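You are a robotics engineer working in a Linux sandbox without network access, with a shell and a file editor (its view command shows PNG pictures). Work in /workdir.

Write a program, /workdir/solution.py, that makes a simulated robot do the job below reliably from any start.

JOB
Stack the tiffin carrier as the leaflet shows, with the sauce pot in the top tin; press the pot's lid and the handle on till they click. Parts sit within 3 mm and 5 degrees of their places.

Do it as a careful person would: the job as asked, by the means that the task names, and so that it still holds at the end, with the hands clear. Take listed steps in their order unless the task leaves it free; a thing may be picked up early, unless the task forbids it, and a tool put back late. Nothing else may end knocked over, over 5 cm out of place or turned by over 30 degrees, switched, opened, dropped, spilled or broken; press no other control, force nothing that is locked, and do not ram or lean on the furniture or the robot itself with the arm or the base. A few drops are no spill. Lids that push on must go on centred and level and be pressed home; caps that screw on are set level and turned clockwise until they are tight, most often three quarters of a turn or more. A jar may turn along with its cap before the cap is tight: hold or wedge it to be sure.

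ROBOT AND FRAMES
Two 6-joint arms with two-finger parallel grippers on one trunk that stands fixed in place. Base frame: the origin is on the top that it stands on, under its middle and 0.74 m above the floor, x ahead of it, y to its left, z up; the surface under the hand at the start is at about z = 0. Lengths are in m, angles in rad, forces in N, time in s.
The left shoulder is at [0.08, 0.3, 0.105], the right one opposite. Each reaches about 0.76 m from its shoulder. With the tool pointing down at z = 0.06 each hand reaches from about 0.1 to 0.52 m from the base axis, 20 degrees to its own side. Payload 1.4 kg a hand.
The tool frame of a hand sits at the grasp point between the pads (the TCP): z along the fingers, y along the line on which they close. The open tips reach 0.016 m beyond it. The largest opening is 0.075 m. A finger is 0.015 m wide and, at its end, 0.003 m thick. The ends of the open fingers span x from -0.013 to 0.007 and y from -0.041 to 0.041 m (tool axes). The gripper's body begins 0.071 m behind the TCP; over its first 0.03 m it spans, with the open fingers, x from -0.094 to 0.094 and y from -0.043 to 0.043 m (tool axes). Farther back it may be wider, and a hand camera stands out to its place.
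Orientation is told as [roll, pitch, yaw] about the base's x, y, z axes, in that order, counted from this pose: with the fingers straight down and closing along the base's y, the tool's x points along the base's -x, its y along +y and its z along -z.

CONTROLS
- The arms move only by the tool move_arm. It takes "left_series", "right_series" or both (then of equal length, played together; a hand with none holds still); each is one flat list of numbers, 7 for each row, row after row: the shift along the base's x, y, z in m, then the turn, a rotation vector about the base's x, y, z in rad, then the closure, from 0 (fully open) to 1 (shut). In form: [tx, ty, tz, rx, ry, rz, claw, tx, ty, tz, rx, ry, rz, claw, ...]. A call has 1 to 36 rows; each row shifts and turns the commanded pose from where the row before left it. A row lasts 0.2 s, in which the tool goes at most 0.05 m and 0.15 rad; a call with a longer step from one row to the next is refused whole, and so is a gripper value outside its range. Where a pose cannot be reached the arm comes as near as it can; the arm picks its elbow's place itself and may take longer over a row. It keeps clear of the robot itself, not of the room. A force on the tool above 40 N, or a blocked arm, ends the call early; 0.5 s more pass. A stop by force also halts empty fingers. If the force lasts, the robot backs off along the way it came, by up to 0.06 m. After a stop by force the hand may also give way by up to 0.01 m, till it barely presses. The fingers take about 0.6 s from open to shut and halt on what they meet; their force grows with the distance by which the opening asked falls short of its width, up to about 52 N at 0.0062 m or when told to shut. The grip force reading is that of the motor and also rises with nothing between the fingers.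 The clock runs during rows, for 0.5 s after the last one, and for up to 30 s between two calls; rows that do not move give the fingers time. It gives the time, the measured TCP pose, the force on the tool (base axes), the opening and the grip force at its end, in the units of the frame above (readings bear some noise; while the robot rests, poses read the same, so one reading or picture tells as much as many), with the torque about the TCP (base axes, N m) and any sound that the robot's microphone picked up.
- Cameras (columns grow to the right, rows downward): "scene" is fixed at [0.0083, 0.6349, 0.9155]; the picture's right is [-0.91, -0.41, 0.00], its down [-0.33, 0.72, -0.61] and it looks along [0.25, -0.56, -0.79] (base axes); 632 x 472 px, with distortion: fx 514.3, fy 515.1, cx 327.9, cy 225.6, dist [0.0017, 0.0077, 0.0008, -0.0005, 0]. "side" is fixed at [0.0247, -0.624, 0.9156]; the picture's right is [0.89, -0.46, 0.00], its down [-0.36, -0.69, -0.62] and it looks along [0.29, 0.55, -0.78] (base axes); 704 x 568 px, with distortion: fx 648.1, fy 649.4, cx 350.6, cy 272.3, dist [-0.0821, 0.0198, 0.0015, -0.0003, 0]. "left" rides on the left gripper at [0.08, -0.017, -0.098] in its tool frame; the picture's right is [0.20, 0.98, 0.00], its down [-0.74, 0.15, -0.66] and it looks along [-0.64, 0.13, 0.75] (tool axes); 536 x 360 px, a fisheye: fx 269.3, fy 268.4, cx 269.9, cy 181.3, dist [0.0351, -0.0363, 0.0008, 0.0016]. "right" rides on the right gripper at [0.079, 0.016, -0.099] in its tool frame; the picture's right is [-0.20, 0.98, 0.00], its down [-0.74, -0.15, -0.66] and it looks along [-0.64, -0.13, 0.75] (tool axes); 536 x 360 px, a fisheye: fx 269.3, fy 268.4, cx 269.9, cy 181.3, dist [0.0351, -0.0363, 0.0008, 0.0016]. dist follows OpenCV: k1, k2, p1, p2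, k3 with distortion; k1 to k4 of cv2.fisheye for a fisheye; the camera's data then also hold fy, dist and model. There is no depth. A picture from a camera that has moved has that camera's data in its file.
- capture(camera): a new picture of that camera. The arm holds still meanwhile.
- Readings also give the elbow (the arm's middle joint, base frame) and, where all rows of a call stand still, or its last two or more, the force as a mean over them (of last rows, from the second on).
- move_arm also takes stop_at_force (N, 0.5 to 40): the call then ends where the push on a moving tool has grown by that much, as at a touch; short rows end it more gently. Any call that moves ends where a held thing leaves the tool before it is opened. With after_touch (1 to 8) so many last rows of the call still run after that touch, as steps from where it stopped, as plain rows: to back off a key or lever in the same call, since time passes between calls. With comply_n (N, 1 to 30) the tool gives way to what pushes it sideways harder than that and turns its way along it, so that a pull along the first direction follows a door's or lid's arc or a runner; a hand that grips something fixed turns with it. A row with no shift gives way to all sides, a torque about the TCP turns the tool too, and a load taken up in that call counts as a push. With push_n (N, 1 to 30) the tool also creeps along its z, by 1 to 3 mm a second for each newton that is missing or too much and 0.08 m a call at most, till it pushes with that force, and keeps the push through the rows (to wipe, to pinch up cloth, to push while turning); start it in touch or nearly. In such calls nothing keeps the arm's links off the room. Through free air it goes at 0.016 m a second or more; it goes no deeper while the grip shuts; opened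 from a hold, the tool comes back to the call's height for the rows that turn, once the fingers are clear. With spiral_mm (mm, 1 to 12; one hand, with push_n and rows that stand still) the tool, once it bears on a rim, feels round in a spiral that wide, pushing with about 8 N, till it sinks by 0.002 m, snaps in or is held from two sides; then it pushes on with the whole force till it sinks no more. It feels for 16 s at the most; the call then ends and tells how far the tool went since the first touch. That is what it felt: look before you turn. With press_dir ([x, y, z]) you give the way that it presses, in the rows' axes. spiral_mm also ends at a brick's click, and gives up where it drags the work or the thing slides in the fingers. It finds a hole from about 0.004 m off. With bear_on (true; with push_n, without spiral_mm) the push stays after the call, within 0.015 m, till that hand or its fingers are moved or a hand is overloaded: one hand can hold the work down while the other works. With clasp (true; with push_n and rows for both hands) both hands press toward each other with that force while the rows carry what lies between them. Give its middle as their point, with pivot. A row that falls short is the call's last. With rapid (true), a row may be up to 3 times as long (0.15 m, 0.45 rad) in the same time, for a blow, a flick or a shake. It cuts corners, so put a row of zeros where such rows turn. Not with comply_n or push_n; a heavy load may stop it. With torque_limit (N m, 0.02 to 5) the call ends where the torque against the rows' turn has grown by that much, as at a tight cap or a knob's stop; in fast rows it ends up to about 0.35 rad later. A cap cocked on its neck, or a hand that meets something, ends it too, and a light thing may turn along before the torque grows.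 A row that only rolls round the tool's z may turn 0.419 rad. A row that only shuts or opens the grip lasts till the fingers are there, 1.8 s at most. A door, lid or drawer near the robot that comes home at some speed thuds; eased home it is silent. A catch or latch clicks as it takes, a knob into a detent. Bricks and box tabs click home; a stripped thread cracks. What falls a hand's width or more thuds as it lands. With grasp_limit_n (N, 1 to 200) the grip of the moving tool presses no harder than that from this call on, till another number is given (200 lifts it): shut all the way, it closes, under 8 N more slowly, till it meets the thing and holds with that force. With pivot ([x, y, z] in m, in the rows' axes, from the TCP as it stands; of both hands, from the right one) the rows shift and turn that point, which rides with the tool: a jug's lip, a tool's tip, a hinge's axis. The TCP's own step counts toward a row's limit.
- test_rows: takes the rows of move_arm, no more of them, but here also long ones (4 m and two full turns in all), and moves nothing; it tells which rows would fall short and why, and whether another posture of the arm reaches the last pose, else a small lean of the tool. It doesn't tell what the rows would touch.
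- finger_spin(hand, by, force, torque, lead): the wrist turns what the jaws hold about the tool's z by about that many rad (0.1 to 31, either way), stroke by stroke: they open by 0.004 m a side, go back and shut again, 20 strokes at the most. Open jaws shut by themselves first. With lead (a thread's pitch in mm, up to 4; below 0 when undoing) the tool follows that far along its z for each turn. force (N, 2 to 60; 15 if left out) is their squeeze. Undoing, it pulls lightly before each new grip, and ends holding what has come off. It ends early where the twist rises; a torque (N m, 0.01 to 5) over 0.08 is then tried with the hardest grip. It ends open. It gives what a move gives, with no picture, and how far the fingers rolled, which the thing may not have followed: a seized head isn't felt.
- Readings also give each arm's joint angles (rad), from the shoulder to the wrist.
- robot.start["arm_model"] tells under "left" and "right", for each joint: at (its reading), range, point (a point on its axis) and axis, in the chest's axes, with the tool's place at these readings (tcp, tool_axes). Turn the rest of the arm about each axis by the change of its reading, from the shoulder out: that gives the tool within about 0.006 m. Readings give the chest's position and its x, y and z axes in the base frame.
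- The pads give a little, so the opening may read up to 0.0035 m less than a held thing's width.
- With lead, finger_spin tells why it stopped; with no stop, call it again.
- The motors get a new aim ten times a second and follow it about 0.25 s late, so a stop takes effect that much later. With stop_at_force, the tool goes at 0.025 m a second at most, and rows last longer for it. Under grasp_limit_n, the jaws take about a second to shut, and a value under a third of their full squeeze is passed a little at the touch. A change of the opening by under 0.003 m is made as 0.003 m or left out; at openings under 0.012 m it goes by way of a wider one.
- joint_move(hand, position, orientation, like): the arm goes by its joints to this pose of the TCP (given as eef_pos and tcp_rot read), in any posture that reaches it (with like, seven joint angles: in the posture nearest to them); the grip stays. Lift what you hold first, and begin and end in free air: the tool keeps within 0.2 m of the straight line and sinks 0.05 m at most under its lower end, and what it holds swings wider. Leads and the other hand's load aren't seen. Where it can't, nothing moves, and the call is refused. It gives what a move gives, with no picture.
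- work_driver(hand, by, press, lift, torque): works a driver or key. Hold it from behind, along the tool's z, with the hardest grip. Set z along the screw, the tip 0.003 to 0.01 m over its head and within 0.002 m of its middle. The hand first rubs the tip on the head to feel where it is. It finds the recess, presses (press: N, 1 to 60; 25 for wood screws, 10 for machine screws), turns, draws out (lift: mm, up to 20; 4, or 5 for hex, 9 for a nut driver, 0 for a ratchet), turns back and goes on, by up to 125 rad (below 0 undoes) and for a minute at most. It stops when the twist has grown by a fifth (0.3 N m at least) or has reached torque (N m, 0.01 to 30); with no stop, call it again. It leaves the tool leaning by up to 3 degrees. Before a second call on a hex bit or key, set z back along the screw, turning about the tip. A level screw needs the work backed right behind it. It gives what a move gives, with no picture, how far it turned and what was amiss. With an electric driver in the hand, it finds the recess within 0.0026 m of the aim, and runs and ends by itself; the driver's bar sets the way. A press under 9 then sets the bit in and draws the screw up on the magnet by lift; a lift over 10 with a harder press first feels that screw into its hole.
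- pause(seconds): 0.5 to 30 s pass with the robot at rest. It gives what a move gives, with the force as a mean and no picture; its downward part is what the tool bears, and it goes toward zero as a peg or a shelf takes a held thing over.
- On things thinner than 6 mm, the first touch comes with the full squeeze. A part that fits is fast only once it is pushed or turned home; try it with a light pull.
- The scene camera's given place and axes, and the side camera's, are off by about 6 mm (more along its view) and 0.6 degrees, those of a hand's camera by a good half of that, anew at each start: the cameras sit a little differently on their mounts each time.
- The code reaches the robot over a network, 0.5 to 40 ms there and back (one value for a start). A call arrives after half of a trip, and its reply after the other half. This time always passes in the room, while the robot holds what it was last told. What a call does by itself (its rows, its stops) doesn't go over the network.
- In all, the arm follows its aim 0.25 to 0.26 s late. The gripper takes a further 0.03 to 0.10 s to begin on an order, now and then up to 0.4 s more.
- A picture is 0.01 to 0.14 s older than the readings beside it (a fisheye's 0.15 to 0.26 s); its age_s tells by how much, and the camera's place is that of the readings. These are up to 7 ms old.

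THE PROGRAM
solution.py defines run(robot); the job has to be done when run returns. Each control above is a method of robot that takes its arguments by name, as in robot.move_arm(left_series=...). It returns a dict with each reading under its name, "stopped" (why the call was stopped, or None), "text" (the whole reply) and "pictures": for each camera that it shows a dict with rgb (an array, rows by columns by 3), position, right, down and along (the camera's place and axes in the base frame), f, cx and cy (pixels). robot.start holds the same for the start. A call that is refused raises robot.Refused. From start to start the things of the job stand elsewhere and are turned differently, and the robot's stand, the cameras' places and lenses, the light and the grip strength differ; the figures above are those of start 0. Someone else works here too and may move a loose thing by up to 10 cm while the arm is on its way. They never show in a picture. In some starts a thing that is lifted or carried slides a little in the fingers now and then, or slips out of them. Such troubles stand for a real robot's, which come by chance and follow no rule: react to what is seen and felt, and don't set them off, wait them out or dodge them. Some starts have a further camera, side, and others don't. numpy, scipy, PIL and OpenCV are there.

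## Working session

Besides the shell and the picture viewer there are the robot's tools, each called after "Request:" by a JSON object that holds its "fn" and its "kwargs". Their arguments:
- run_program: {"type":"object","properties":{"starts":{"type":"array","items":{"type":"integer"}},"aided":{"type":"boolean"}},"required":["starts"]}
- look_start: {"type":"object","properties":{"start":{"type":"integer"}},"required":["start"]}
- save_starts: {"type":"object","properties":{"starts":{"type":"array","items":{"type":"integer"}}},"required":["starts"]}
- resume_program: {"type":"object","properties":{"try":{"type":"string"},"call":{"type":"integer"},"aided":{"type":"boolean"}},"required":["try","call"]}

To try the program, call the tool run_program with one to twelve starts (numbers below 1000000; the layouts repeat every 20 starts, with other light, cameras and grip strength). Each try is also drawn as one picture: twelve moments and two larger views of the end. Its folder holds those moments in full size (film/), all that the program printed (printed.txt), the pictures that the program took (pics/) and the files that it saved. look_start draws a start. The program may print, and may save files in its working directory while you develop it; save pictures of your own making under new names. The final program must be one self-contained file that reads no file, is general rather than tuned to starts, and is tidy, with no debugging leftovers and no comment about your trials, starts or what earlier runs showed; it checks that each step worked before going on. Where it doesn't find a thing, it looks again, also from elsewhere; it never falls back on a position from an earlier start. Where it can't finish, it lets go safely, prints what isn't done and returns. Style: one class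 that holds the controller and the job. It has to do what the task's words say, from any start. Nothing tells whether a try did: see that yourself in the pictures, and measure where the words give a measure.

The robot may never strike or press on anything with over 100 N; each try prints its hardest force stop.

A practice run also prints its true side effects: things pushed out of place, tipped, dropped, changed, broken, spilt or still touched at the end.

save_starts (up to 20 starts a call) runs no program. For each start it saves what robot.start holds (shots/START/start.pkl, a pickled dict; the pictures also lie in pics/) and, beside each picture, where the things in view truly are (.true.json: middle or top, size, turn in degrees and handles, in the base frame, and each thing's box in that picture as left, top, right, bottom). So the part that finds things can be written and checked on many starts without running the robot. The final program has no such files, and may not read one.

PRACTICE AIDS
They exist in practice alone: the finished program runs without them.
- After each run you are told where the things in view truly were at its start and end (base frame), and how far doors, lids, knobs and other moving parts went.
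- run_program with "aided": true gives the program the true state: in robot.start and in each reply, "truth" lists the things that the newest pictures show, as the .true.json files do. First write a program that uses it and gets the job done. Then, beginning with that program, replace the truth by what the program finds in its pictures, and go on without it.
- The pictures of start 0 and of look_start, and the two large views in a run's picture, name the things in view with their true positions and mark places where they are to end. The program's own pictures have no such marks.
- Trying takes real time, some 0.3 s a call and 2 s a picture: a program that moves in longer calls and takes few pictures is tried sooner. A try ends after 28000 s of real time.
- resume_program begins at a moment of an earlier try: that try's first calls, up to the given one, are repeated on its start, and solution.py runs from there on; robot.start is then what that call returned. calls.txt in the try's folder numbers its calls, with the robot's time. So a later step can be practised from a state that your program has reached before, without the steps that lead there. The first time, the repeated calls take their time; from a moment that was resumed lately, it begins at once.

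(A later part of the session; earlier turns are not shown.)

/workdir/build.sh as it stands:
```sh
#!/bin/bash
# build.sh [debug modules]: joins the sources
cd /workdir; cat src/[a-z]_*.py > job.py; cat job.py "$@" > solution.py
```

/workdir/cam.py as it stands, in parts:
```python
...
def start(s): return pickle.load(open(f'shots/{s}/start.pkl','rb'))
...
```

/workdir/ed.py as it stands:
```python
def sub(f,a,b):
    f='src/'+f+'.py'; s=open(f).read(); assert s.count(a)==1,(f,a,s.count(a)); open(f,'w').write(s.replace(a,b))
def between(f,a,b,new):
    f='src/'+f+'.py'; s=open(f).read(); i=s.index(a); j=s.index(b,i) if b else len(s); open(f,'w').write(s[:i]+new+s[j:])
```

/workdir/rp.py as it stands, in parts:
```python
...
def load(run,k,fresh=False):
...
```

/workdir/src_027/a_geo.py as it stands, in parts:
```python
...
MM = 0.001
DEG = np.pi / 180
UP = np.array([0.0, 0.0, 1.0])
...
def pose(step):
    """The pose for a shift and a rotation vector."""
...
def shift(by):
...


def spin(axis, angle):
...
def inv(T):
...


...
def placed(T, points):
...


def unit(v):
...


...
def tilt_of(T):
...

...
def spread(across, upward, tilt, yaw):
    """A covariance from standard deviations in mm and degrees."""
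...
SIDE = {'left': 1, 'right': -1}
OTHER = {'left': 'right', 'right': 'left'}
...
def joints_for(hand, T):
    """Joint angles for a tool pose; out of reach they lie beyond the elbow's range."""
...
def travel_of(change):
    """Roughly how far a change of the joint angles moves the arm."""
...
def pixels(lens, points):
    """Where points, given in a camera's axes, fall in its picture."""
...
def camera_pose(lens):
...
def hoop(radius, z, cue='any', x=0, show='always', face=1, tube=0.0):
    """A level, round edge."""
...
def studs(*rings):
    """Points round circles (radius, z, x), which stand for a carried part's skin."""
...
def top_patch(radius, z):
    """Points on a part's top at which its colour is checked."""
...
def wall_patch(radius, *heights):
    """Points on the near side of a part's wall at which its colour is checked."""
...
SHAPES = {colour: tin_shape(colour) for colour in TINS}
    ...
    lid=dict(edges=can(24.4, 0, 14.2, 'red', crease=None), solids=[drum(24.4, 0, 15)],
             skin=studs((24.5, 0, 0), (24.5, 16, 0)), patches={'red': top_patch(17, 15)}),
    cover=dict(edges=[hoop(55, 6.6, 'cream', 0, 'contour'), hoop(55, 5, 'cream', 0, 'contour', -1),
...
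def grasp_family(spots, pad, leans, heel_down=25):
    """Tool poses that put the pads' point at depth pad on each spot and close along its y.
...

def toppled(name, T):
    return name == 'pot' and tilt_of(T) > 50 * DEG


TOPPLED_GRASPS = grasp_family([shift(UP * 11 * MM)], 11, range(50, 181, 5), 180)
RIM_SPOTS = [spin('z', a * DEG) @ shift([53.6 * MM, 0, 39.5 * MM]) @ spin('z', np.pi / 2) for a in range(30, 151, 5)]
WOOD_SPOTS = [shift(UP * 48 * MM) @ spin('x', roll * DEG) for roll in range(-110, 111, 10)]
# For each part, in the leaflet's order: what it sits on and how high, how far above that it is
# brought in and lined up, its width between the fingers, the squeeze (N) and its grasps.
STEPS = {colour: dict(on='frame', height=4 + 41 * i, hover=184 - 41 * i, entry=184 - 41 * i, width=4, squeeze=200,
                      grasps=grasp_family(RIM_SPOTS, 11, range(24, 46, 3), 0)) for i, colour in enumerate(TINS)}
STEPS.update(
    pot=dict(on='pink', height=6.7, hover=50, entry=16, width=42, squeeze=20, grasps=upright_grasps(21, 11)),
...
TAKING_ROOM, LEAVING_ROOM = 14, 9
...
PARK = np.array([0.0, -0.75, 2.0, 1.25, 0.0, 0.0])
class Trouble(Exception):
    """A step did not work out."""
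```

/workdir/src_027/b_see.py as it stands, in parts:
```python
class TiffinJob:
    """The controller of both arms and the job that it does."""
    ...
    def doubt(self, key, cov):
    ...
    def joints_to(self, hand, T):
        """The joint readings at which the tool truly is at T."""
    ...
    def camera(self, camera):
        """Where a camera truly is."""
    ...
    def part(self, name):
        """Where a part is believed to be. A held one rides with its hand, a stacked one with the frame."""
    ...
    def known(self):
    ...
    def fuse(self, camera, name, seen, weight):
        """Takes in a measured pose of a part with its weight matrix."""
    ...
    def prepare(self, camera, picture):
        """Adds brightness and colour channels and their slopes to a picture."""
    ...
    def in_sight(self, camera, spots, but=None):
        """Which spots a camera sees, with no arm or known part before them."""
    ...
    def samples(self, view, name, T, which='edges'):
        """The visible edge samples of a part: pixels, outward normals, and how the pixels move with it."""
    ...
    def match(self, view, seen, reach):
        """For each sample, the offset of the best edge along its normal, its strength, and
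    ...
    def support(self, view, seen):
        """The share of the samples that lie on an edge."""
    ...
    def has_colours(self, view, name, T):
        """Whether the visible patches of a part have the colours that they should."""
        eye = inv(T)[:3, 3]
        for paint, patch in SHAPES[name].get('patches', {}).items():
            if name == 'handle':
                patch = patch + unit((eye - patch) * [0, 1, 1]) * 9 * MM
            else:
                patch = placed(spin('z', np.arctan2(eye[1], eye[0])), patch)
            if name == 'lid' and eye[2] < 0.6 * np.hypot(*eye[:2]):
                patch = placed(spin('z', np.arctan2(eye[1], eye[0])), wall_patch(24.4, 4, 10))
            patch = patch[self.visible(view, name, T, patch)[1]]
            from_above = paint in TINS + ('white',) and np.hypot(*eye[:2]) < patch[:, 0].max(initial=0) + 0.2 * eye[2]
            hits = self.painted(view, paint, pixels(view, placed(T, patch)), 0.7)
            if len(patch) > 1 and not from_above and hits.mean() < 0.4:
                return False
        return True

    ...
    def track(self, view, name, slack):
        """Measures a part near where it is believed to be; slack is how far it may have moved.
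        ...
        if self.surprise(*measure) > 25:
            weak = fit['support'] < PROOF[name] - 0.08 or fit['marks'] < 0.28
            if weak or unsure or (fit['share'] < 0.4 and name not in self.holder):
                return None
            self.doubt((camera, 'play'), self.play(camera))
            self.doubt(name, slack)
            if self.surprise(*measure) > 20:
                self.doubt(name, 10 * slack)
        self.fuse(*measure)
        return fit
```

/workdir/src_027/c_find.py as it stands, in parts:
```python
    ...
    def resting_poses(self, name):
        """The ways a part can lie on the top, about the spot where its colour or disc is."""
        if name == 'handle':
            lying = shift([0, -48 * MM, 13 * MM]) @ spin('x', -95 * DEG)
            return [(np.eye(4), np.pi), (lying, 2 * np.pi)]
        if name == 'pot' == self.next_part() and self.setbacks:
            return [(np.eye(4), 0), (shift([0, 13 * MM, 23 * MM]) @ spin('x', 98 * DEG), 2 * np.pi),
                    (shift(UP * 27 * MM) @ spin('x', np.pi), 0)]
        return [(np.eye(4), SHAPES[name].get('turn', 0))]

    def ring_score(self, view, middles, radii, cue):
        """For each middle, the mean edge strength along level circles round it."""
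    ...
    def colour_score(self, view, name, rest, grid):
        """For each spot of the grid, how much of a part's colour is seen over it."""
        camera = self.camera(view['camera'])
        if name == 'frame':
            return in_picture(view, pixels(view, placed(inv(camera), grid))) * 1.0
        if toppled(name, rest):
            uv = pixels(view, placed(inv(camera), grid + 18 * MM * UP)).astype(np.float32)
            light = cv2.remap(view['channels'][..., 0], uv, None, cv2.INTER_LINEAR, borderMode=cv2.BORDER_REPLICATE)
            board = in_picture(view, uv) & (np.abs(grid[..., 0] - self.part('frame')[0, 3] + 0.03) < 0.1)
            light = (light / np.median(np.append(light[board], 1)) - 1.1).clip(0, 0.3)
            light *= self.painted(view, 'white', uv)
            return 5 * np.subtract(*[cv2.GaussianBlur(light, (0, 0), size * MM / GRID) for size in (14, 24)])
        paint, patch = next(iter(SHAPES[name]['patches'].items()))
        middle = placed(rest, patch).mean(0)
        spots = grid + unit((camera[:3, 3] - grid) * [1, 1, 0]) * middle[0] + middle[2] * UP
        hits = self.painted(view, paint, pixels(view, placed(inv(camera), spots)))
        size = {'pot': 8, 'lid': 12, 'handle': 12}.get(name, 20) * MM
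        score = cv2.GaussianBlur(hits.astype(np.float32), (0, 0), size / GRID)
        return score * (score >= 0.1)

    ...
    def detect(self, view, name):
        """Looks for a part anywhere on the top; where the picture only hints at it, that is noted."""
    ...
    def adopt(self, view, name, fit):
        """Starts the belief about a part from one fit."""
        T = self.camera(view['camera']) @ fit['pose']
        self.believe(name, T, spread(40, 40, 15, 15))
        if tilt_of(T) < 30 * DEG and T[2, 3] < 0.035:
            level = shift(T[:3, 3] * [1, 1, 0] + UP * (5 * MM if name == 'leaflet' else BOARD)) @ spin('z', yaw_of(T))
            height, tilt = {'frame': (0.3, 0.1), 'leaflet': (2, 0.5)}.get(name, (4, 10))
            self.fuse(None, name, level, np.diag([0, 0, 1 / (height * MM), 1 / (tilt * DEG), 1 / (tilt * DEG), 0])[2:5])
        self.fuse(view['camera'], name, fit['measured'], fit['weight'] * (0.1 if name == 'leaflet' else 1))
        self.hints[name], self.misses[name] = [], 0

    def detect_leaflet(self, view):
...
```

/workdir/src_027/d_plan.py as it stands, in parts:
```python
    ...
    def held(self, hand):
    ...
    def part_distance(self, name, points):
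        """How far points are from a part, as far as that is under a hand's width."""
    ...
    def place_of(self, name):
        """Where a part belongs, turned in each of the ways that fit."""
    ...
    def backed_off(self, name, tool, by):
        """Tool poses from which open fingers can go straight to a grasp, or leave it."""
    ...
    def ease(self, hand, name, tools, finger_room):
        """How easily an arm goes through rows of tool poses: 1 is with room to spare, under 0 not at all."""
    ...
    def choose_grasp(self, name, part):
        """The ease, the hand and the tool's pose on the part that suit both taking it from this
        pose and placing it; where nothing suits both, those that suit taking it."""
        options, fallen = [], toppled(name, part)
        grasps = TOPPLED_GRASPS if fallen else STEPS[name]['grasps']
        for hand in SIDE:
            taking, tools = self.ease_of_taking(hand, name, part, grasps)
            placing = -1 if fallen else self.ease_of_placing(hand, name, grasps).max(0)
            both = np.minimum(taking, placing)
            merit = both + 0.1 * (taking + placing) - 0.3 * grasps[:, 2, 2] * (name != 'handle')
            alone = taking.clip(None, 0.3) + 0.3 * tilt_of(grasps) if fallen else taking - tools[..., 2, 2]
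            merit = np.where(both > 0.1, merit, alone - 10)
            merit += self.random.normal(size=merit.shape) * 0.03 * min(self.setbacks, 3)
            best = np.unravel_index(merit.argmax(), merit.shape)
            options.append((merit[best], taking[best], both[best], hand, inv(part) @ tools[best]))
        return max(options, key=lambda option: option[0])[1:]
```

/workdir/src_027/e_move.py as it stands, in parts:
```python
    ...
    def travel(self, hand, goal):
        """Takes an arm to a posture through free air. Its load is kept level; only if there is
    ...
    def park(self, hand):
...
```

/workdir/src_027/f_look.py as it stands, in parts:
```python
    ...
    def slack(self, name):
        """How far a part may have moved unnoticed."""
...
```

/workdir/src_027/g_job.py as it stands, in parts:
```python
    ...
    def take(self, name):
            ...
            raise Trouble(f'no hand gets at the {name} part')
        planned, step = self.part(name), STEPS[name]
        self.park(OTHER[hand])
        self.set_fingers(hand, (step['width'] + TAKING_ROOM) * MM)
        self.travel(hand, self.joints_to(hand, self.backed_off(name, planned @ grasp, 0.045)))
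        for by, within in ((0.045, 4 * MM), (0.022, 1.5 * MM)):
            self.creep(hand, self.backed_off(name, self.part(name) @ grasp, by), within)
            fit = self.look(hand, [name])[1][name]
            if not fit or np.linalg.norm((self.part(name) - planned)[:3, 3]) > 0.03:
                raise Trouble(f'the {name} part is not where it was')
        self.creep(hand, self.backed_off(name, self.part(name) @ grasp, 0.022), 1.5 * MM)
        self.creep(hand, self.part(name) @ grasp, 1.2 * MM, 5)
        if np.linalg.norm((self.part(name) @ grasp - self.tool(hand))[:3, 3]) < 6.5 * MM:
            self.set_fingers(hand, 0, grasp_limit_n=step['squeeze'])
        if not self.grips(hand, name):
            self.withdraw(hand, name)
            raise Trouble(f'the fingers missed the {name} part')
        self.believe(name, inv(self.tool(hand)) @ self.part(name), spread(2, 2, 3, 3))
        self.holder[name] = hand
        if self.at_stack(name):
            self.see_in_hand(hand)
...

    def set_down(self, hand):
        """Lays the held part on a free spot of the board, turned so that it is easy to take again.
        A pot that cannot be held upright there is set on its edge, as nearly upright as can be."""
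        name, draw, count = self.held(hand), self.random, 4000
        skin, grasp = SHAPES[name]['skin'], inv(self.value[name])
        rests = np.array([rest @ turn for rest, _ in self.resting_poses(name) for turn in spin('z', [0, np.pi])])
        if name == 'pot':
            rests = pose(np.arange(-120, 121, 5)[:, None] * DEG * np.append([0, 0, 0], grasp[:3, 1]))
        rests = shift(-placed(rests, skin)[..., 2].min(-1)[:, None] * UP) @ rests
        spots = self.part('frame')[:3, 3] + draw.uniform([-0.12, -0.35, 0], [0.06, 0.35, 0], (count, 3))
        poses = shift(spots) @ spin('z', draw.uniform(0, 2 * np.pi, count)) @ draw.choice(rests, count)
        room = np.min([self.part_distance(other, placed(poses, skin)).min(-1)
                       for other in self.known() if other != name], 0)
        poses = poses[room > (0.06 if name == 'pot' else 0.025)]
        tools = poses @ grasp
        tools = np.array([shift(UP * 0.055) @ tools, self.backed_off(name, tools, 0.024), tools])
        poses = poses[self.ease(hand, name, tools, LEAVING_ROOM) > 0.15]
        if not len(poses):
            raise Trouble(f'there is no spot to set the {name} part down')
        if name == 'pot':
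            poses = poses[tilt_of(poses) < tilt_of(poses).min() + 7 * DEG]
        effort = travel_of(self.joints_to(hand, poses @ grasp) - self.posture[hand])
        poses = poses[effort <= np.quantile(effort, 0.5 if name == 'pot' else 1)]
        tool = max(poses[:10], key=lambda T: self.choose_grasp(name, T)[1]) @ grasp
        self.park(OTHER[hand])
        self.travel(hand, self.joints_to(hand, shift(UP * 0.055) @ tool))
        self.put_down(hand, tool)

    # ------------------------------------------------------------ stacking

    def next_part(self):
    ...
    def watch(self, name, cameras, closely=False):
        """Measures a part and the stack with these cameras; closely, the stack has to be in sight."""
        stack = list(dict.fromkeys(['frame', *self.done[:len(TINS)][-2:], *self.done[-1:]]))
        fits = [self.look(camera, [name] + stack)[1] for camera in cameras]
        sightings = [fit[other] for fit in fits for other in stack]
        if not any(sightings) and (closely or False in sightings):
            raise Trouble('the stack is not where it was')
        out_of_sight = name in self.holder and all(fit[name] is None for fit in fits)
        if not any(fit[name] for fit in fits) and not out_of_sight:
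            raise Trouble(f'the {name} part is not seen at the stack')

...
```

```bash
cd /workdir && cat src/b_see.py src/c_find.py | sed -n 280,368p; cat ed.py rp.py ptest.py pt2.py | head -150
```

```text
        """Searches round pose T, as far as cov allows, and yields good matches of the outline."""
        seen, prior = self.samples(view, name, T, which), inv(cov)
        if len(seen['uv']) < 12:
            return

        def draw(seen, about, cov, count, blur):
            steps = self.random.normal(size=(count, 6)) @ np.linalg.cholesky(cov).T
            steps[0] = 0
            odds = 0.004 * (((steps + about) @ prior) * (steps + about)).sum(1) / (1 + blur)
            return steps[np.argsort(odds - self.edge_score(view, seen, steps, blur))]

        reach = reach_of(seen, cov)
        blur = 3 if reach > 8 else 2 if reach > 2.5 else 1
        starts = draw(seen, np.zeros(6), 1.4 * cov, int(np.clip(1500 * reach, 1000, 9000)), blur)[:400]
        for _ in range(tries):
            best = T @ pose(starts[0])
            for size, sharper in ((2.5, 2), (1.6, 1), (1.0, 1), (0.5, 0))[2 * (blur == 1):]:
                local = self.samples(view, name, best, which) if size in (2.5, 1.0) else local
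                if len(local['uv']) < 12:
                    break
                tight = inv(prior + 6 * local['slope'].T @ local['slope'] / len(local['uv']) / size ** 2 / 2)
                step = draw(local, step_of(inv(T) @ best), tight, 900, sharper)[:3].mean(0)
                best, local = best @ pose(step), dict(local, uv=local['uv'] + local['motion'] @ step)
            else:
                yield best
            for taken in (starts[0], step_of(inv(T) @ best)):
                starts = starts[np.square((starts - taken) @ seen['slope'].T).mean(1) > 2.5 ** 2]
            if not len(starts):
                return

    def match(self, view, seen, reach):
        """For each sample, the offset of the best edge along its normal, its strength, and
        whether it runs the right way."""
        normals, tangents = seen['normals'][:, None], seen['normals'][:, None, ::-1] * [1, -1]
        offsets = np.arange(-reach - 1, reach + 1.01, 0.25)
        line = seen['uv'][:, None] + normals * offsets[:, None]
        lines = [cv2.remap(view['channels'], (line + k * tangents).astype(np.float32), None,
                           cv2.INTER_LINEAR, borderMode=cv2.BORDER_REPLICATE) for k in (-1.2, 0, 1.2)]
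        profile, offsets = sum(lines) / 3, offsets[4:-4]
        change, askew = (profile[:, 6:] - profile[:, :-6]) / 1.5, (lines[2] - lines[0])[:, 4:-4] / 2.4
        strength = np.zeros(change.shape[:2])
        for cue in set(seen['cues']):
            strength[seen['cues'] == cue] = self.response(change[seen['cues'] == cue], cue)
        left, middle, right = strength[:, :-2], strength[:, 1:-1], strength[:, 2:]
        peaks = np.where((middle >= left) & (middle > right), middle, 0).clip(0)
        at = np.arange(len(line)), (np.sqrt(peaks) * np.exp(-0.5 * (offsets / reach) ** 2)).argmax(1)
        bend = np.minimum(left[at] - 2 * middle[at] + right[at], -1e-6)
        true_way = np.linalg.norm(askew[at], axis=1) < 0.45 * np.linalg.norm(change[:, 1:-1][at], axis=1) + 0.004
        return offsets[at[1]] + (0.125 * (left[at] - right[at]) / bend).clip(-0.2, 0.2), peaks[at], true_way

    def support(self, view, seen):
        """The share of the samples that lie on an edge."""
        if not len(seen['uv']):
            return 0.0
        offset, strength, true_way = self.match(view, seen, 1.5)
        return ((np.abs(offset) < 1) & (strength > 0.014) & true_way) @ seen['weights'] / (seen['weights'].sum() + 2)

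    def marks_support(self, view, name, T):
        """The support of the edges that tell how a part is turned; middling where they are hidden."""
        if 'marks' not in SHAPES[name]:
            return 1.0
        seen = self.samples(view, name, T, 'marks')
        return self.support(view, seen) if seen['weights'].sum() > 4 else 0.35

    def refine(self, view, name, T, cov, which='edges'):
        """Fits the outline to a fraction of a pixel. Gives the pose, its weight matrix, the share
        of the visible outline that lies on an edge and the share that is visible."""
        start, prior = T, inv(cov)
        for reach in (2.5, 2.0, 1.5):
            seen = self.samples(view, name, T, which)
            if len(seen['uv']) < 12:
                return None
            offset, strength, true_way = self.match(view, seen, reach)
            trust = seen['weights'] * (0.3 + 0.7 * true_way) * strength ** 2 / (strength ** 2 + 0.03 ** 2) / 0.6 ** 2
            change, slope = np.zeros(6), seen['slope']
            for _ in range(5):
                weights = trust / (1 + np.square((offset - slope @ change) / (0.3 * reach))) ** 2
                information, pull = slope.T @ (slope * weights[:, None]), slope.T @ (weights * offset)
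                change = np.linalg.solve(information + prior, pull - prior @ step_of(inv(start) @ T))
            last, T = T, T @ pose(change)
        floor = np.sqrt(spread(0.2, 0.2, 0.2, 0.2))
        sizes, ways = np.linalg.eigh(floor @ information @ floor)
        sizes, ways = sizes[sizes > 1e-3], ways[:, sizes > 1e-3]
        free = ways @ (ways.T @ floor @ (pull - information @ change) / sizes)
        support = self.support(view, dict(seen, uv=seen['uv'] + seen['motion'] @ change))
        marks = self.marks_support(view, name, T) if which == 'edges' else 1.0
        return dict(pose=T, measured=last @ pose(change + floor @ free),
                    weight=np.sqrt(sizes / (1 + sizes))[:, None] * ways.T @ inv(floor),
                    support=support, marks=marks, merit=support + 0.25 * marks,
def sub(f,a,b):
    f='src/'+f+'.py'; s=open(f).read(); assert s.count(a)==1,(f,a,s.count(a)); open(f,'w').write(s.replace(a,b))
def between(f,a,b,new):
    f='src/'+f+'.py'; s=open(f).read(); i=s.index(a); j=s.index(b,i) if b else len(s); open(f,'w').write(s[:i]+new+s[j:])
import sys,pickle,types,glob,time,os
from job import *
import job
from otest import NAMES,MID,grid
_st={}
def load(run,k,fresh=False):
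    if run not in _st: _st.clear(); _st[run]=pickle.load(open(run+'/start.pkl','rb'))
    s=pickle.load(open('%s/s%03d.pkl'%(run,k),'rb')); J=TiffinJob(types.SimpleNamespace(Refused=KeyError,start=_st[run]))
    for a,b in s['state'].items():
        if not fresh or a in('posture','opening'): setattr(J,a,b)
    J.reading=s['reading']; J.truth=s['truth']
    return J,J.prepare(s['cam'],dict(s['pic'],rgb=cv2.imdecode(s['png'],1)))
def wrong(J,view,n,fit):
    t=J.truth.get(NAMES[n]); T=J.camera(view['camera'])@fit['pose']
    c=placed(T,np.array([[96.5,0,128] if n=='leaflet' else [0,0,MID.get(n,22.5)]])*MM)[0]
    e=np.linalg.norm(c-t['centre']); y=abs((yaw_of(T)/DEG-t['yaw']+90+(90 if n=='leaflet' else 0))%180-90)*('turn' in SHAPES[n])
    return e,y,abs(tilt_of(T)/DEG-t['tilt'])
def show(J,view,n,T,S=380,label=''):
    seen=J.samples(view,n,T); uv=seen['uv']
    m=J.match(view,seen,1.5); ok=(np.abs(m[0])<1)&(m[1]>0.014)&m[2]
    c=(uv.min(0)+uv.max(0))/2; r=np.ptp(uv,axis=0).max()/2*1.2+4; k=S/2/r
    im=cv2.warpAffine(view['rgb'],np.array([[k,0,S/2-k*c[0]],[0,k,S/2-k*c[1]]]),(S,S),flags=cv2.INTER_CUBIC)
    im=(255*(im/255.)**.75).astype(np.uint8)
    for u,o in zip((uv-c)*k+S/2,ok): cv2.circle(im,tuple(int(a) for a in u),1,(0,255,0) if o else (255,0,0),-1)
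    cv2.putText(im,label,(2,12),0,.42,(255,255,0),1); return im
import sys,pickle,types,json,time,glob
from job import *
from otest import NAMES,MID
def load(i,rng=None):
    st=pickle.load(open('shots/%d/start.pkl'%i,'rb')); J=TiffinJob(types.SimpleNamespace(Refused=KeyError,start=st))
    tr={}
    for f in glob.glob('shots/%d/pics/*.true.json'%i):
        d=json.load(open(f)); d=d['things'] if isinstance(d,dict) else d
        for t in d: tr[t['name']]=t
    for n,full in NAMES.items():
        t=tr[full]; c=np.array(t['centre'],float); yaw=t['yaw']*DEG
        if n=='leaflet': T=shift(c)@spin('z',yaw+np.pi/2)@shift(-np.array([96.5,0,128])*MM)
        elif n=='handle' and t['tilt']>50:
            T=shift(c)@spin('z',yaw)@spin('x',(95 if rng is None or rng.random()<.5 else -95)*DEG)@shift([0,0,-.0285])
        else: T=shift(c)@spin('z',yaw)@shift([0,0,-MID.get(n,22.5)*MM])
        J.believe(n,T,spread(1,1,1,1))
    J.posture={h:PARK.copy() for h in SIDE}
    return J
def desc(J,n,g):
    T=J.part(n)@g; lean=np.arccos(-g[2,2])/DEG
    return 'lean%2.0f'%lean
if __name__=='__main__':
    rng=np.random.default_rng(int(sys.argv[1]))
    for i in range(20):
        J=load(i,rng); out=[]; t0=time.time()
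        for n in STEPS:
            e0,e,h,g=J.choose_grasp(n,J.part(n)); out.append('%s%5.2f %s'%(h[0].upper(),e,desc(J,n,g)[4:])+(' (%.2f)'%e0 if e<=0 else ''))
            J.value[n]=J.place_of(n)[0]
        print('%2d'%i,'|'.join(out),'%.0fs'%(time.time()-t0))
from ptest import *
rng=np.random.default_rng(1)
for i in range(int(sys.argv[1]),20,2):
    J=load(i,rng); out=[]
    for n in STEPS:
        e0,e,h,g=J.choose_grasp(n,J.part(n))
        ee=J.ease_of_placing(h,n,g[None])[:,0]; t=ee.argmax()
        room=joint_room(J.joints_to(h,J.way_in(n,J.place_of(n)[t])[1:]@g)).min()
        out.append('%s%5.2f %s r%.2f'%(h[0].upper(),e,desc(J,n,g)[4:],room))
        J.value[n]=J.place_of(n)[0]
    print('%2d'%i,'|'.join(out))
```

```bash
cd /workdir && cp -r src src_027 && sed -n 640,700p runs/028_start4014/calls.txt | awk '{printf "%s:%s:%s ", $1,$2,substr($4,1,4)}'; echo; cat runs/028_start4014/pics/726_right.json; ls runs | tr '\n' ' '
```

```text
640:982.3:paus 641:983.3:move 642:984.3:paus 643:984.3:capt 644:986.7:move 645:987.8:paus 646:988.7:move 647:989.7:paus 648:990.6:move 649:991.7:paus 650:993.0:move 651:994.0:paus 652:997.6:move 653:998.6:paus 654:999.6:paus 655:999.6:capt 656:1001.1:move 657:1002.1:paus 658:1003.2:paus 659:1009.0:move 660:1010.0:paus 661:1018.0:move 662:1019.6:move 663:1020.6:paus 664:1021.7:paus 665:1026.4:move 666:1027.5:paus 667:1028.5:paus 668:1030.0:move 669:1031.0:paus 670:1032.1:paus 671:1035.8:move 672:1036.9:paus 673:1036.9:capt 674:1043.0:move 675:1044.0:paus 676:1045.8:move 677:1046.8:paus 678:1055.1:move 679:1060.4:move 680:1061.4:paus 681:1061.5:capt 682:1064.3:move 683:1065.3:paus 684:1066.3:paus 685:1066.4:capt 686:1069.0:move 687:1070.0:paus 688:1071.0:paus 689:1072.4:move 690:1073.4:paus 691:1078.5:move 692:1079.5:paus 693:1079.6:capt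 694:1089.1:move 695:1096.8:move 696:1104.5:move 697:1106.7:move 698:1107.7:paus 699:1107.7:capt 700:1117.1:move 
{"position": [0.1948, -0.1667, 0.1866], "right": [-0.3243, 0.9346, 0.1459], "down": [0.5425, 0.0574, 0.8381], "along": [0.775, 0.351, -0.5257], "f": 269.3, "cx": 269.9, "cy": 181.3, "fy": 268.4, "dist": [0.0351, -0.0363, 0.0008, 0.0016], "model": "fisheye", "age_s": 0.174}015_start203 015_start205 015_start207 015_start216 016_start301 016_start302 016_start304 016_start305 016_start306 016_start308 016_start309 016_start310 017_start306 018_start306 019_start306 020_start306 021_start309 022_start309 023_start301 024_start320 024_start331 024_start332 024_start333 024_start334 024_start335 024_start336 024_start337 025_start323 025_start336 025_start337 025_start338 025_start339 025_start340 025_start352 025_start355 026_start361 026_start362 026_start364 026_start366 026_start367 026_start368 026_start369 026_start370 026_start372 026_start373 026_start376 026_start377 027_start4000 027_start4001 027_start4002 027_start4003 027_start4004 027_start4005 027_start4006 027_start4007 027_start4008 027_start4009 027_start4010 027_start4011 028_start123451 028_start4012 028_start4013 028_start4014 028_start4015 028_start4016 028_start4017 028_start4018 028_start4019 028_start51230 028_start77706 028_start90125 
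```

Request:
{"fn": "save_starts", "kwargs": {"starts": [4014]}}

```text
shots/4014: start.pkl, pics/000_scene.true.json, pics/000_right.true.json, pics/000_left.true.json, pics/000_side.true.json
```

```bash
cd /workdir
python - <<'E'
from PIL import Image
ims=[]
for f,box in [('726_right',(170,55,250,135)),('734_left',(225,35,325,135)),('747_left',(210,100,320,210)),('968_left',(335,45,425,135)),('974_left',(220,20,330,130)),('688_right',(205,35,315,145))]:
    ims.append(Image.open(f'runs/028_start4014/pics/{f}.png').convert('RGB').crop(box).resize((420,420),Image.BICUBIC))
M=Image.new('RGB',(1260,840))
for i,im in enumerate(ims): M.paste(im,(i%3*420,i//3*420))
M.save('v/lidup.png')
E
```

```text
(no output)
```

View /workdir/v/lidup.png

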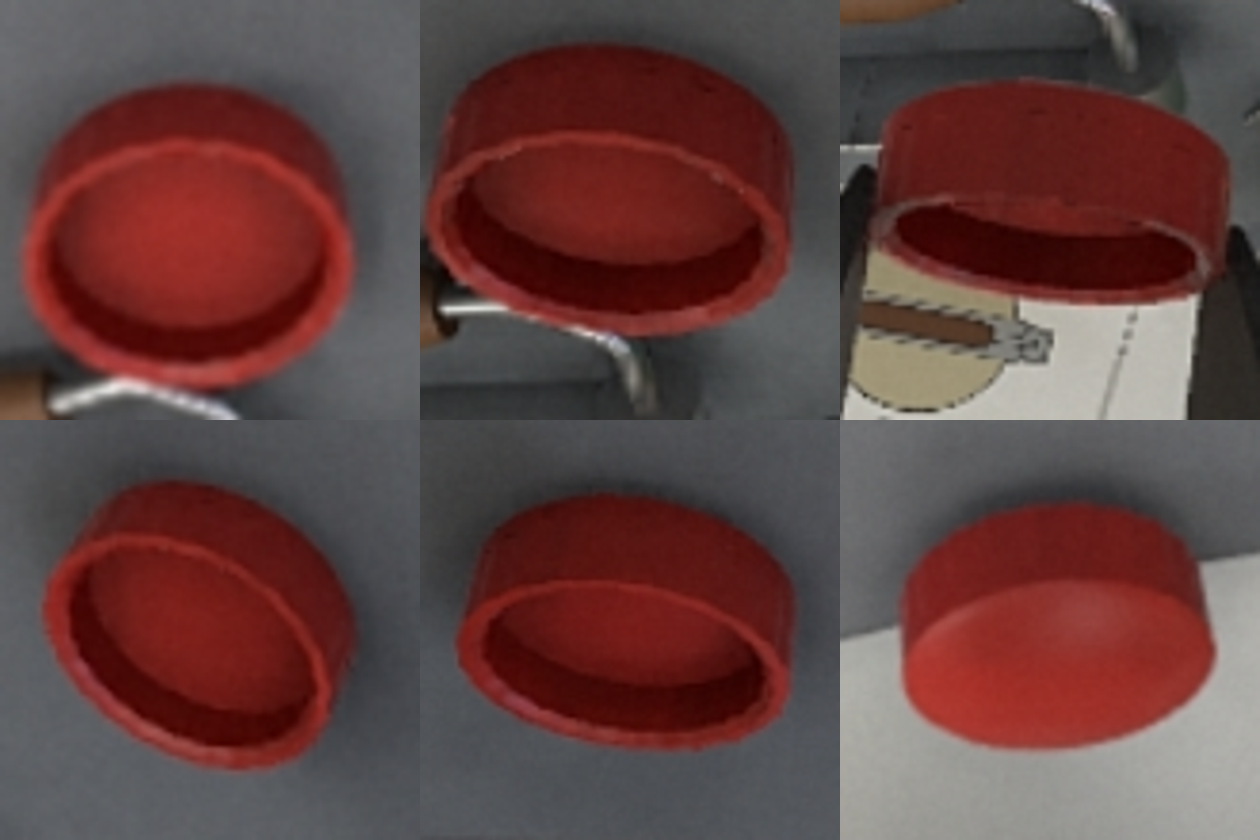

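```bash
cd /workdir && ./build.sh && cat > face.py <<'E'
from rp import *
import json
FL=shift(UP*14.2*MM)@spin('x',np.pi)
def measures(J,view,T):
    if inv(T)[2,3]>7*MM: T=T@FL
    eye=inv(T)[:3,3]; el=np.arcsin(-eye[2]/np.linalg.norm(eye))/DEG
    out=[]
    for R in (21,21.7,22.3):
        SHAPES['lid']['mouth']=[hoop(R,0,'any',show='face',face=-1)]
        seen=J.samples(view,'lid',T,'mouth')
        if not len(seen['uv']): return None
        off,st,tw=J.match(view,seen,1.5)
        out.append(J.support(view,seen))
    return [el,np.linalg.norm(eye),seen['weights'].sum(),seen['share']]+out
def pos():
    st=pickle.load(open('shots/4014/start.pkl','rb'))
    for f in '726_right 734_left 738_left 747_left 764_left 968_left 974_left 977_left 992_left 688_right 695_right 707_right'.split():
        J=TiffinJob(types.SimpleNamespace(Refused=KeyError,start=st)); cam=f.split('_')[1]
        pic=json.load(open('runs/028_start4014/pics/%s.json'%f)); pic['rgb']=cv2.imread('runs/028_start4014/pics/%s.png'%f)[...,::-1].copy()
        J.posture={h:PARK.copy() for h in SIDE}; J.posture[cam]=joints_for(cam,camera_pose(pic)@inv(J.mount[cam]))
        view=J.prepare(cam,pic); fit=J.detect(view,'lid')
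        print(f,fit and ('%.2f'%fit['support'],np.round(measures(J,view,fit['pose']),2)))
def neg(runs):
    for run in runs:
        for f in sorted(glob.glob(run+'/s[0-9]*.pkl')):
            s=pickle.load(open(f,'rb'))
            if s['cam'] not in SIDE or 'lid' not in s['state']['value'] or 'lid' in s['state']['done']: continue
            J,view=load(run,int(f[-7:-4]))
            T=inv(J.camera(view['camera']))@J.part('lid')
            if np.linalg.norm(T[:3,3])>.36: continue
            fit=J.track(view,'lid',J.slack('lid'))
            if not fit: continue
            m=measures(J,view,fit['pose'])
            if m: print(f,int('lid' in J.holder),'%.2f'%fit['support'],*np.round(m,2),flush=True)
if __name__=='__main__':
    if sys.argv[1]=='pos': pos()
    else: neg(sorted(glob.glob('runs/02[56]_*'))[int(sys.argv[1])::2])
E
python face.py pos; (python face.py 0 > f0.txt & python face.py 1 > f1.txt; wait); cat f0.txt f1.txt | wc -l; cat f0.txt f1.txt | sort -k9 -g -r | head -24
```

```text
726_right ('0.92', array([49.77,  0.21, 52.8 ,  1.  ,  0.27,  0.48,  0.41]))
734_left ('0.94', array([33.1 ,  0.15, 58.91,  1.  ,  0.08,  0.46,  0.51]))
738_left ('0.94', array([24.59,  0.15, 56.24,  1.  ,  0.15,  0.59,  0.63]))
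747_left None
764_left None
968_left ('0.97', array([41.64,  0.21, 52.58,  1.  ,  0.22,  0.45,  0.42]))
974_left ('0.97', array([29.64,  0.15, 57.53,  1.  ,  0.09,  0.45,  0.39]))
977_left ('0.97', array([20.47,  0.15, 54.56,  1.  ,  0.3 ,  0.44,  0.51]))
992_left None
688_right ('0.97', array([32.97,  0.16, 57.03,  1.  ,  0.13,  0.16,  0.07]))
695_right ('0.96', array([2.707e+01, 1.500e-01, 5.739e+01, 1.000e+00, 1.200e-01, 3.000e-02,
       3.000e-02]))
707_right ('0.94', array([19.59,  0.13, 56.36,  1.  ,  0.08,  0.11,  0.28]))
374
runs/026_start364/s057.pkl 0 0.86 16.01 0.32 19.7 0.71 0.5 0.59 0.63
runs/025_start339/s118.pkl 1 0.86 17.73 0.32 21.43 0.73 0.53 0.56 0.57
runs/026_start362/s121.pkl 1 0.82 12.24 0.13 32.47 0.62 0.25 0.52 0.63
runs/025_start352/s139.pkl 1 0.90 25.36 0.3 25.68 0.8 0.24 0.5 0.6
runs/026_start370/s019.pkl 0 0.85 17.52 0.32 20.48 0.74 0.27 0.47 0.61
runs/026_start368/s117.pkl 1 0.83 30.66 0.27 19.64 0.53 0.17 0.42 0.42
runs/025_start323/s122.pkl 1 0.73 11.63 0.14 46.55 0.9 0.13 0.4 0.45
runs/026_start369/s119.pkl 0 0.96 25.49 0.15 56.33 1.0 0.37 0.38 0.38
runs/026_start377/s120.pkl 1 0.80 15.46 0.32 18.78 0.67 0.31 0.36 0.47
runs/026_start364/s056.pkl 0 0.86 21.13 0.33 27.89 1.0 0.26 0.36 0.42
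runs/026_start362/s117.pkl 1 0.88 13.2 0.14 50.39 0.95 0.2 0.36 0.58
runs/025_start323/s112.pkl 1 0.95 13.26 0.14 50.52 0.96 0.2 0.36 0.48
runs/026_start366/s123.pkl 1 0.81 10.02 0.13 46.15 1.0 0.28 0.35 0.44
runs/026_start366/s020.pkl 0 0.76 23.95 0.29 17.77 0.55 0.0 0.35 0.7
runs/026_start366/s012.pkl 0 0.82 62.37 0.23 13.24 0.25 0.19 0.35 0.26
runs/025_start352/s141.pkl 1 0.82 26.44 0.3 22.81 0.69 0.07 0.35 0.45
runs/026_start364/s106.pkl 1 0.96 14.69 0.14 49.99 0.94 0.21 0.33 0.49
runs/025_start339/s121.pkl 1 0.86 17.03 0.14 48.39 0.9 0.36 0.32 0.34
runs/026_start372/s123.pkl 1 0.92 18.59 0.14 49.48 0.9 0.23 0.31 0.44
runs/025_start336/s132.pkl 1 0.94 24.4 0.14 51.89 0.91 0.28 0.31 0.33
runs/026_start362/s111.pkl 1 0.92 12.56 0.13 50.9 0.96 0.09 0.3 0.44
runs/026_start361/s125.pkl 0 0.85 26.6 0.15 55.72 1.0 0.16 0.29 0.3
runs/025_start339/s115.pkl 1 0.89 14.67 0.14 50.46 0.96 0.11 0.29 0.51
runs/025_start337/s124.pkl 1 0.83 28.4 0.14 54.93 0.93 0.44 0.29 0.26
```

```bash
cd /workdir && python - <<'E'
s=open('face.py').read()
a=s.index("    out=[]\n    for R"); b=s.index("def pos")
s=s[:a]+'''    far=spin('z',np.arctan2(eye[1],eye[0])+np.pi)
    out=[]
    for R,z in ((21.5,6),(22.8,0),(17,13),(8,0)):
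        p=placed(far,wall_patch(R,z)); uv=pixels(view,placed(T,p))
        if not J.in_sight(view['camera'],placed(J.camera(view['camera'])@T,p),'lid').all(): return None
        out.append(cv2.remap(view['channels'][...,0],uv[None].astype(np.float32),None,cv2.INTER_LINEAR)[0])
    return [el,np.linalg.norm(eye)]+[np.median(out[0]/o) for o in out[1:]]
'''+s[b:]
s=s.replace("np.round(measures(J,view,fit['pose']),2)))","np.round(measures(J,view,fit['pose']) or 0,2)))").replace("or 'lid' in s['state']['done']","or 'lid' in s['state']['done'] or 'lid' in s['state']['holder']").replace("runs/02[56]_*","runs/02[456]_*")
open('face.py','w').write(s)
E
python face.py pos; (python face.py 0 > f0.txt & python face.py 1 > f1.txt; wait); cat f0.txt f1.txt | wc -l; for k in 6 7 8; do echo col $k; cat f0.txt f1.txt | sort -k$k -g | head -9; done
```

```text
726_right ('0.92', array([49.77,  0.21,  0.35,  0.47,  0.48]))
734_left ('0.94', array([33.1 ,  0.15,  0.29,  0.43,  1.19]))
738_left ('0.94', array([24.59,  0.15,  0.29,  0.44,  1.02]))
747_left None
764_left None
968_left ('0.97', array([41.64,  0.21,  0.37,  0.56,  0.65]))
974_left ('0.97', array([29.64,  0.15,  0.41,  0.58,  1.04]))
977_left ('0.97', array([20.47,  0.15,  0.34,  0.5 ,  0.95]))
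992_left None
688_right ('0.97', array([32.97,  0.16,  0.89,  1.05,  1.02]))
695_right ('0.96', array([27.07,  0.15,  0.71,  1.1 ,  1.01]))
707_right ('0.94', array([19.59,  0.13,  0.63,  0.97,  0.92]))
121
col 6
runs/025_start339/s110.pkl 0 0.94 22.56 0.15 0.61 1.23 0.94
runs/026_start362/s110.pkl 0 0.97 21.97 0.14 0.63 1.2 0.88
runs/026_start367/s125.pkl 0 0.97 23.46 0.15 0.64 1.21 0.95
runs/024_start333/s130.pkl 0 0.95 23.9 0.14 0.65 1.28 0.95
runs/026_start372/s110.pkl 0 0.97 26.85 0.15 0.66 1.2 0.99
runs/024_start332/s123.pkl 0 0.96 27.96 0.14 0.68 1.21 1.0
runs/026_start364/s105.pkl 0 0.97 23.21 0.14 0.68 1.02 0.97
runs/026_start373/s132.pkl 0 0.97 28.7 0.14 0.7 1.13 1.02
runs/025_start323/s111.pkl 0 0.97 22.4 0.14 0.71 1.03 0.94
col 7
runs/025_start340/s112.pkl 0 0.97 39.25 0.22 1.0 0.87 0.97
runs/026_start364/s056.pkl 0 0.86 21.13 0.33 0.81 0.87 0.97
runs/026_start364/s107.pkl 0 0.96 48.08 0.2 1.0 0.87 0.88
runs/026_start364/s108.pkl 0 0.97 35.87 0.16 0.95 0.87 0.92
runs/025_start336/s116.pkl 0 0.92 52.01 0.22 0.99 0.88 0.86
runs/026_start361/s110.pkl 0 0.91 50.05 0.21 1.03 0.88 0.88
runs/026_start377/s108.pkl 0 0.96 45.1 0.19 0.97 0.88 0.94
runs/026_start367/s123.pkl 0 0.96 46.79 0.21 0.97 0.89 0.92
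runs/026_start361/s011.pkl 0 0.96 23.77 0.24 1.03 0.9 1.0
col 8
runs/025_start336/s116.pkl 0 0.92 52.01 0.22 0.99 0.88 0.86
runs/026_start373/s015.pkl 0 0.95 54.79 0.21 1.01 0.9 0.86
runs/026_start367/s012.pkl 0 0.90 58.86 0.21 1.09 0.9 0.87
runs/026_start361/s110.pkl 0 0.91 50.05 0.21 1.03 0.88 0.88
runs/026_start362/s110.pkl 0 0.97 21.97 0.14 0.63 1.2 0.88
runs/026_start364/s107.pkl 0 0.96 48.08 0.2 1.0 0.87 0.88
runs/025_start355/s010.pkl 0 0.93 50.89 0.25 0.97 0.91 0.89
runs/026_start366/s116.pkl 0 0.97 19.4 0.14 0.71 1.49 0.89
runs/024_start334/s011.pkl 0 0.96 73.38 0.22 1.02 0.96 0.9
```

```bash
cd /workdir && cat > edit1.py <<'E'
from ed import *
sub('a_geo',"""             skin=studs((24.5, 0, 0), (24.5, 16, 0)), patches={'red': top_patch(17, 15)}),""",
"""             skin=studs((24.5, 0, 0), (24.5, 15, 0)), patches={'red': np.vstack([top_patch(17, z) for z in (0, 15)])}),""")
between('a_geo',"def toppled(name, T):","RIM_SPOTS",'''def toppled(name, T):
    return name in RIGHTING and tilt_of(T) > 50 * DEG


# For the parts that can be set upright again: their grasps when toppled, and the tilts in
# degrees at which they may be let go. From upside down it takes two goes, by way of the side.
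RIGHTING = dict(
    pot=dict(grasps=grasp_family([shift(UP * 11 * MM)], 11, range(50, 181, 5), 180), tilts=range(0, 121, 5)),
    lid=dict(grasps=np.vstack([grasp_family([shift(UP * 11 * MM)], 12, range(45, 91, 5), 180),
                               grasp_family([shift(UP * 5 * MM)], 12, range(95, 181, 5), 180)]),
             tilts=[*range(0, 41, 5), 86, 90, 94]))
''')
sub('b_see',"if name == 'lid' and eye[2] < 0.6 * np.hypot(*eye[:2]):","if name == 'lid' and abs(eye[2]) < 0.6 * np.hypot(*eye[:2]):")
sub('b_see',"""        self.fuse(*measure)
        return fit
""","""        self.fuse(*measure)
        self.check_face(view, name)
        return fit

    def check_face(self, view, name):
        \"\"\"The lid's outline is the same either way up. Where it lies flat, its dark inner wall
        tells that it is hollow side up, and the belief is turned over to agree with that.\"\"\"
        T, over = self.part(name), shift(UP * 14.2 * MM) @ spin('x', np.pi)
        if name != 'lid' or name in self.holder or name in self.clicked or abs(T[2, 2]) < 0.85:
            return
        camera, hollow_up = self.camera(view['camera']), T if toppled(name, T) else T @ over
        eye = (inv(hollow_up) @ camera)[:3, 3]
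        far_side = hollow_up @ spin('z', np.arctan2(eye[1], eye[0]) + np.pi)
        spots = placed(far_side, np.vstack([wall_patch(21.5, 6), wall_patch(17, 13)]))
        if not (0.3 < -unit(eye)[2] < 0.87 and np.linalg.norm(eye) < 0.3
                and self.in_sight(view['camera'], spots, name).all()):
            return
        uv = pixels(view, placed(inv(camera), spots)).astype(np.float32).reshape(2, -1, 2)
        wall, floor = cv2.remap(view['channels'][..., 0], uv, None, cv2.INTER_LINEAR)
        if (np.median(wall / floor) < 0.72) != toppled(name, T):
            self.value[name] = T @ over
            reversed_axes = self.index[name][[1, 2, 4, 5]]
            self.cov[reversed_axes, :] *= -1
            self.cov[:, reversed_axes] *= -1
""")
sub('c_find',"""                    (shift(UP * 27 * MM) @ spin('x', np.pi), 0)]
""","""                    (shift(UP * 27 * MM) @ spin('x', np.pi), 0)]
        if name == 'lid' == self.next_part() and self.setbacks:
            return [(np.eye(4), 0), (shift([0, 7 * MM, 24.5 * MM]) @ spin('x', 90 * DEG), np.pi)]
""")
sub('c_find',"""        if toppled(name, rest):
            uv = pixels""","""        if name == 'pot' and toppled(name, rest):
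            uv = pixels""")
sub('c_find',"""        self.hints[name], self.misses[name] = [], 0
""","""        self.check_face(view, name)
        self.hints[name], self.misses[name] = [], 0
""")
sub('d_plan',"grasps = TOPPLED_GRASPS if fallen else STEPS[name]['grasps']","grasps = (RIGHTING if fallen else STEPS)[name]['grasps']")
sub('d_plan',"placing = -1 if fallen else self.ease_of_placing","placing = 0.3 * tilt_of(grasps) - 1 if fallen else self.ease_of_placing")
sub('g_job',"""            if not fit or np.linalg.norm((self.part(name) - planned)[:3, 3]) > 0.03:
                raise Trouble(f'the {name} part is not where it was')
""","""            if not fit or np.linalg.norm((self.part(name) - planned)[:3, 3]) > 0.03:
                raise Trouble(f'the {name} part is not where it was')
            if self.part(name)[:3, 2] @ planned[:3, 2] < 0:
                raise Trouble(f'the {name} part lies the other way up')
""")
between('g_job',"    def set_down(self, hand):","    # ------------------------------------------------------------ stacking",'''    def free_spots(self, hand, name, rests):
        """Poses on the board, out of these ways of resting, in which a hand can leave its part."""
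        draw, count, skin = self.random, 2000, SHAPES[name]['skin']
        rests = shift(-placed(rests, skin)[..., 2].min(-1)[:, None] * UP) @ rests
        spots = self.part('frame')[:3, 3] + draw.uniform([-0.12, -0.35, 0], [0.06, 0.35, 0], (count, 3))
        poses = shift(spots) @ spin('z', draw.uniform(0, 2 * np.pi, count)) @ draw.choice(rests, count)
        room = np.min([self.part_distance(other, placed(poses, skin)).min(-1)
                       for other in self.known() if other != name], 0)
        poses = poses[room > (0.06 if name in RIGHTING else 0.025)]
        tools = poses @ inv(self.value[name])
        tools = np.array([shift(UP * 0.055) @ tools, self.backed_off(name, tools, 0.024), tools])
        return poses[self.ease(hand, name, tools, LEAVING_ROOM) > 0.15]

    def set_down(self, hand):
        """Lays the held part on a free spot of the board, turned so that it is easy to take again.
        A pot or lid that cannot be held upright there is let go as nearly upright as can be."""
        name = self.held(hand)
        grasp = inv(self.value[name])
        if name in RIGHTING:
            choices = [pose(np.outer([tilt, -tilt], [0, 0, 0, *grasp[:3, 1]]) * DEG) for tilt in RIGHTING[name]['tilts']]
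        else:
            choices = [np.vstack([rest @ spin('z', [0, np.pi]) for rest, _ in self.resting_poses(name)])]
        for rests in choices:
            poses = self.free_spots(hand, name, rests)
            if len(poses) > (4 if rests is not choices[-1] else 0):
                break
        else:
            raise Trouble(f'there is no spot to set the {name} part down')
        effort = travel_of(self.joints_to(hand, poses @ grasp) - self.posture[hand])
        poses = poses[effort <= np.quantile(effort, 0.5 if name in RIGHTING else 1)]
        tool = max(poses[:10], key=lambda T: self.choose_grasp(name, T)[1]) @ grasp
        self.park(OTHER[hand])
        self.travel(hand, self.joints_to(hand, shift(UP * 0.055) @ tool))
        self.put_down(hand, tool)

''')
sub('g_job',"""            raise Trouble('the stack is not where it was')
""","""            self.doubt('frame', spread(12, 0, 0, 10))
            raise Trouble('the stack is not where it was')
""")
E
python edit1.py && ./build.sh && cat > rt.py <<'E'
from ptest import *
rng=np.random.default_rng(int(sys.argv[2])); name=sys.argv[1]
H={'lid':16,'pot':27}[name]
for i in range(int(sys.argv[2]),20,2):
    J=load(i,rng); J.setbacks=1
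    for n in STEPS:
        if n==name: break
        J.value[n]=J.place_of(n)[0]
    fr=J.part('frame')[:3,3]
    while 1:
        p=fr+rng.uniform([-.15,-.3,0],[.03,.3,0])
        if min(J.part_distance(o,p[None]+.01*UP)[0] for o in J.known() if o!=name)>.04: break
    J.value[name]=shift(p+UP*H*MM)@spin('x',np.pi); out=[np.round(p-fr,2)[:2]]
    J.park=J.travel=lambda *a:None
    def put_down(hand,tool):
        T=tool@J.value[name]; J.holder.pop(name); J.value[name]=T; out.append('-> tilt %.0f'%(tilt_of(T)/DEG))
    J.put_down=put_down; t0=time.time()
    try:
        for k in range(3):
            if not toppled(name,J.part(name)): break
            e,b,h,g=J.choose_grasp(name,J.part(name)); tool=J.part(name)@g
            out.append('%s take %.2f lean %.0f'%(h,e,180-tilt_of(g)/DEG))
            J.posture[h]=J.joints_to(h,shift(UP*.055)@tool); J.value[name]=inv(g); J.holder[name]=h
            J.set_down(h); J.posture[h]=PARK.copy()
    except Trouble as e: out.append(str(e))
    print(i,*out,'%.0fs'%(time.time()-t0),flush=True)
E
python rt.py lid 0 > f0.txt & python rt.py lid 1 > f1.txt; wait; cat f0.txt f1.txt
```

```text
0 [-0.15  0.19] right take 0.98 lean 135 -> tilt 90 right take 0.55 lean 55 -> tilt 15 32s
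2 [-0.04  0.14] left take 0.98 lean 135 -> tilt 86 right take 0.78 lean 45 -> tilt 5 35s
4 [ 0.   -0.28] right take 0.91 lean 135 -> tilt 90 left take 0.89 lean 45 -> tilt 5 29s
6 [-0.07 -0.28] left take 0.28 lean 130 -> tilt 86 right take 0.32 lean 45 -> tilt 5 28s
8 [0.03 0.29] left take 0.93 lean 135 -> tilt 86 left take 0.48 lean 50 -> tilt 0 34s
10 [-0.03  0.11] left take 0.97 lean 135 -> tilt 86 right take 0.81 lean 45 -> tilt 5 31s
12 [-0.13  0.13] left take 0.43 lean 140 -> tilt 86 left take 0.32 lean 55 -> tilt 5 29s
14 [-0.06  0.23] right take 0.96 lean 135 -> tilt 90 left take 0.34 lean 45 -> tilt 5 34s
16 [-0.05 -0.11] right take 0.93 lean 135 -> tilt 90 left take 0.77 lean 45 -> tilt 5 36s
18 [-0.09 -0.07] right take 0.68 lean 135 -> tilt 90 left take 0.90 lean 45 -> tilt 5 24s
1 [-0.09 -0.05] right take 0.63 lean 135 -> tilt 86 right take 0.66 lean 50 -> tilt 0 25s
3 [-0.05 -0.28] right take 0.91 lean 135 -> tilt 90 left take 0.79 lean 45 -> tilt 5 26s
5 [-0.05 -0.1 ] right take 0.80 lean 135 -> tilt 86 left take 0.97 lean 45 -> tilt 5 33s
7 [-0.1  -0.03] right take 0.86 lean 135 -> tilt 86 left take 0.81 lean 45 -> tilt 5 37s
9 [-0.1  -0.01] right take 0.91 lean 135 -> tilt 94 right take 0.84 lean 100 -> tilt 90 right take 0.81 lean 45 -> tilt 20 28s
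11 [-0.1 -0.2] right take 0.92 lean 135 -> tilt 90 left take 0.41 lean 45 -> tilt 5 37s
13 [-0.06 -0.23] right take 0.91 lean 135 -> tilt 90 left take 0.86 lean 45 -> tilt 5 31s
15 [-0.14  0.02] right take 0.74 lean 135 -> tilt 90 left take 0.34 lean 45 -> tilt 5 36s
17 [-0.03  0.21] left take 0.96 lean 135 -> tilt 86 right take 0.95 lean 45 -> tilt 5 29s
19 [-0.03  0.13] left take 0.95 lean 135 -> tilt 86 left take 0.61 lean 60 -> tilt 10 28s
```

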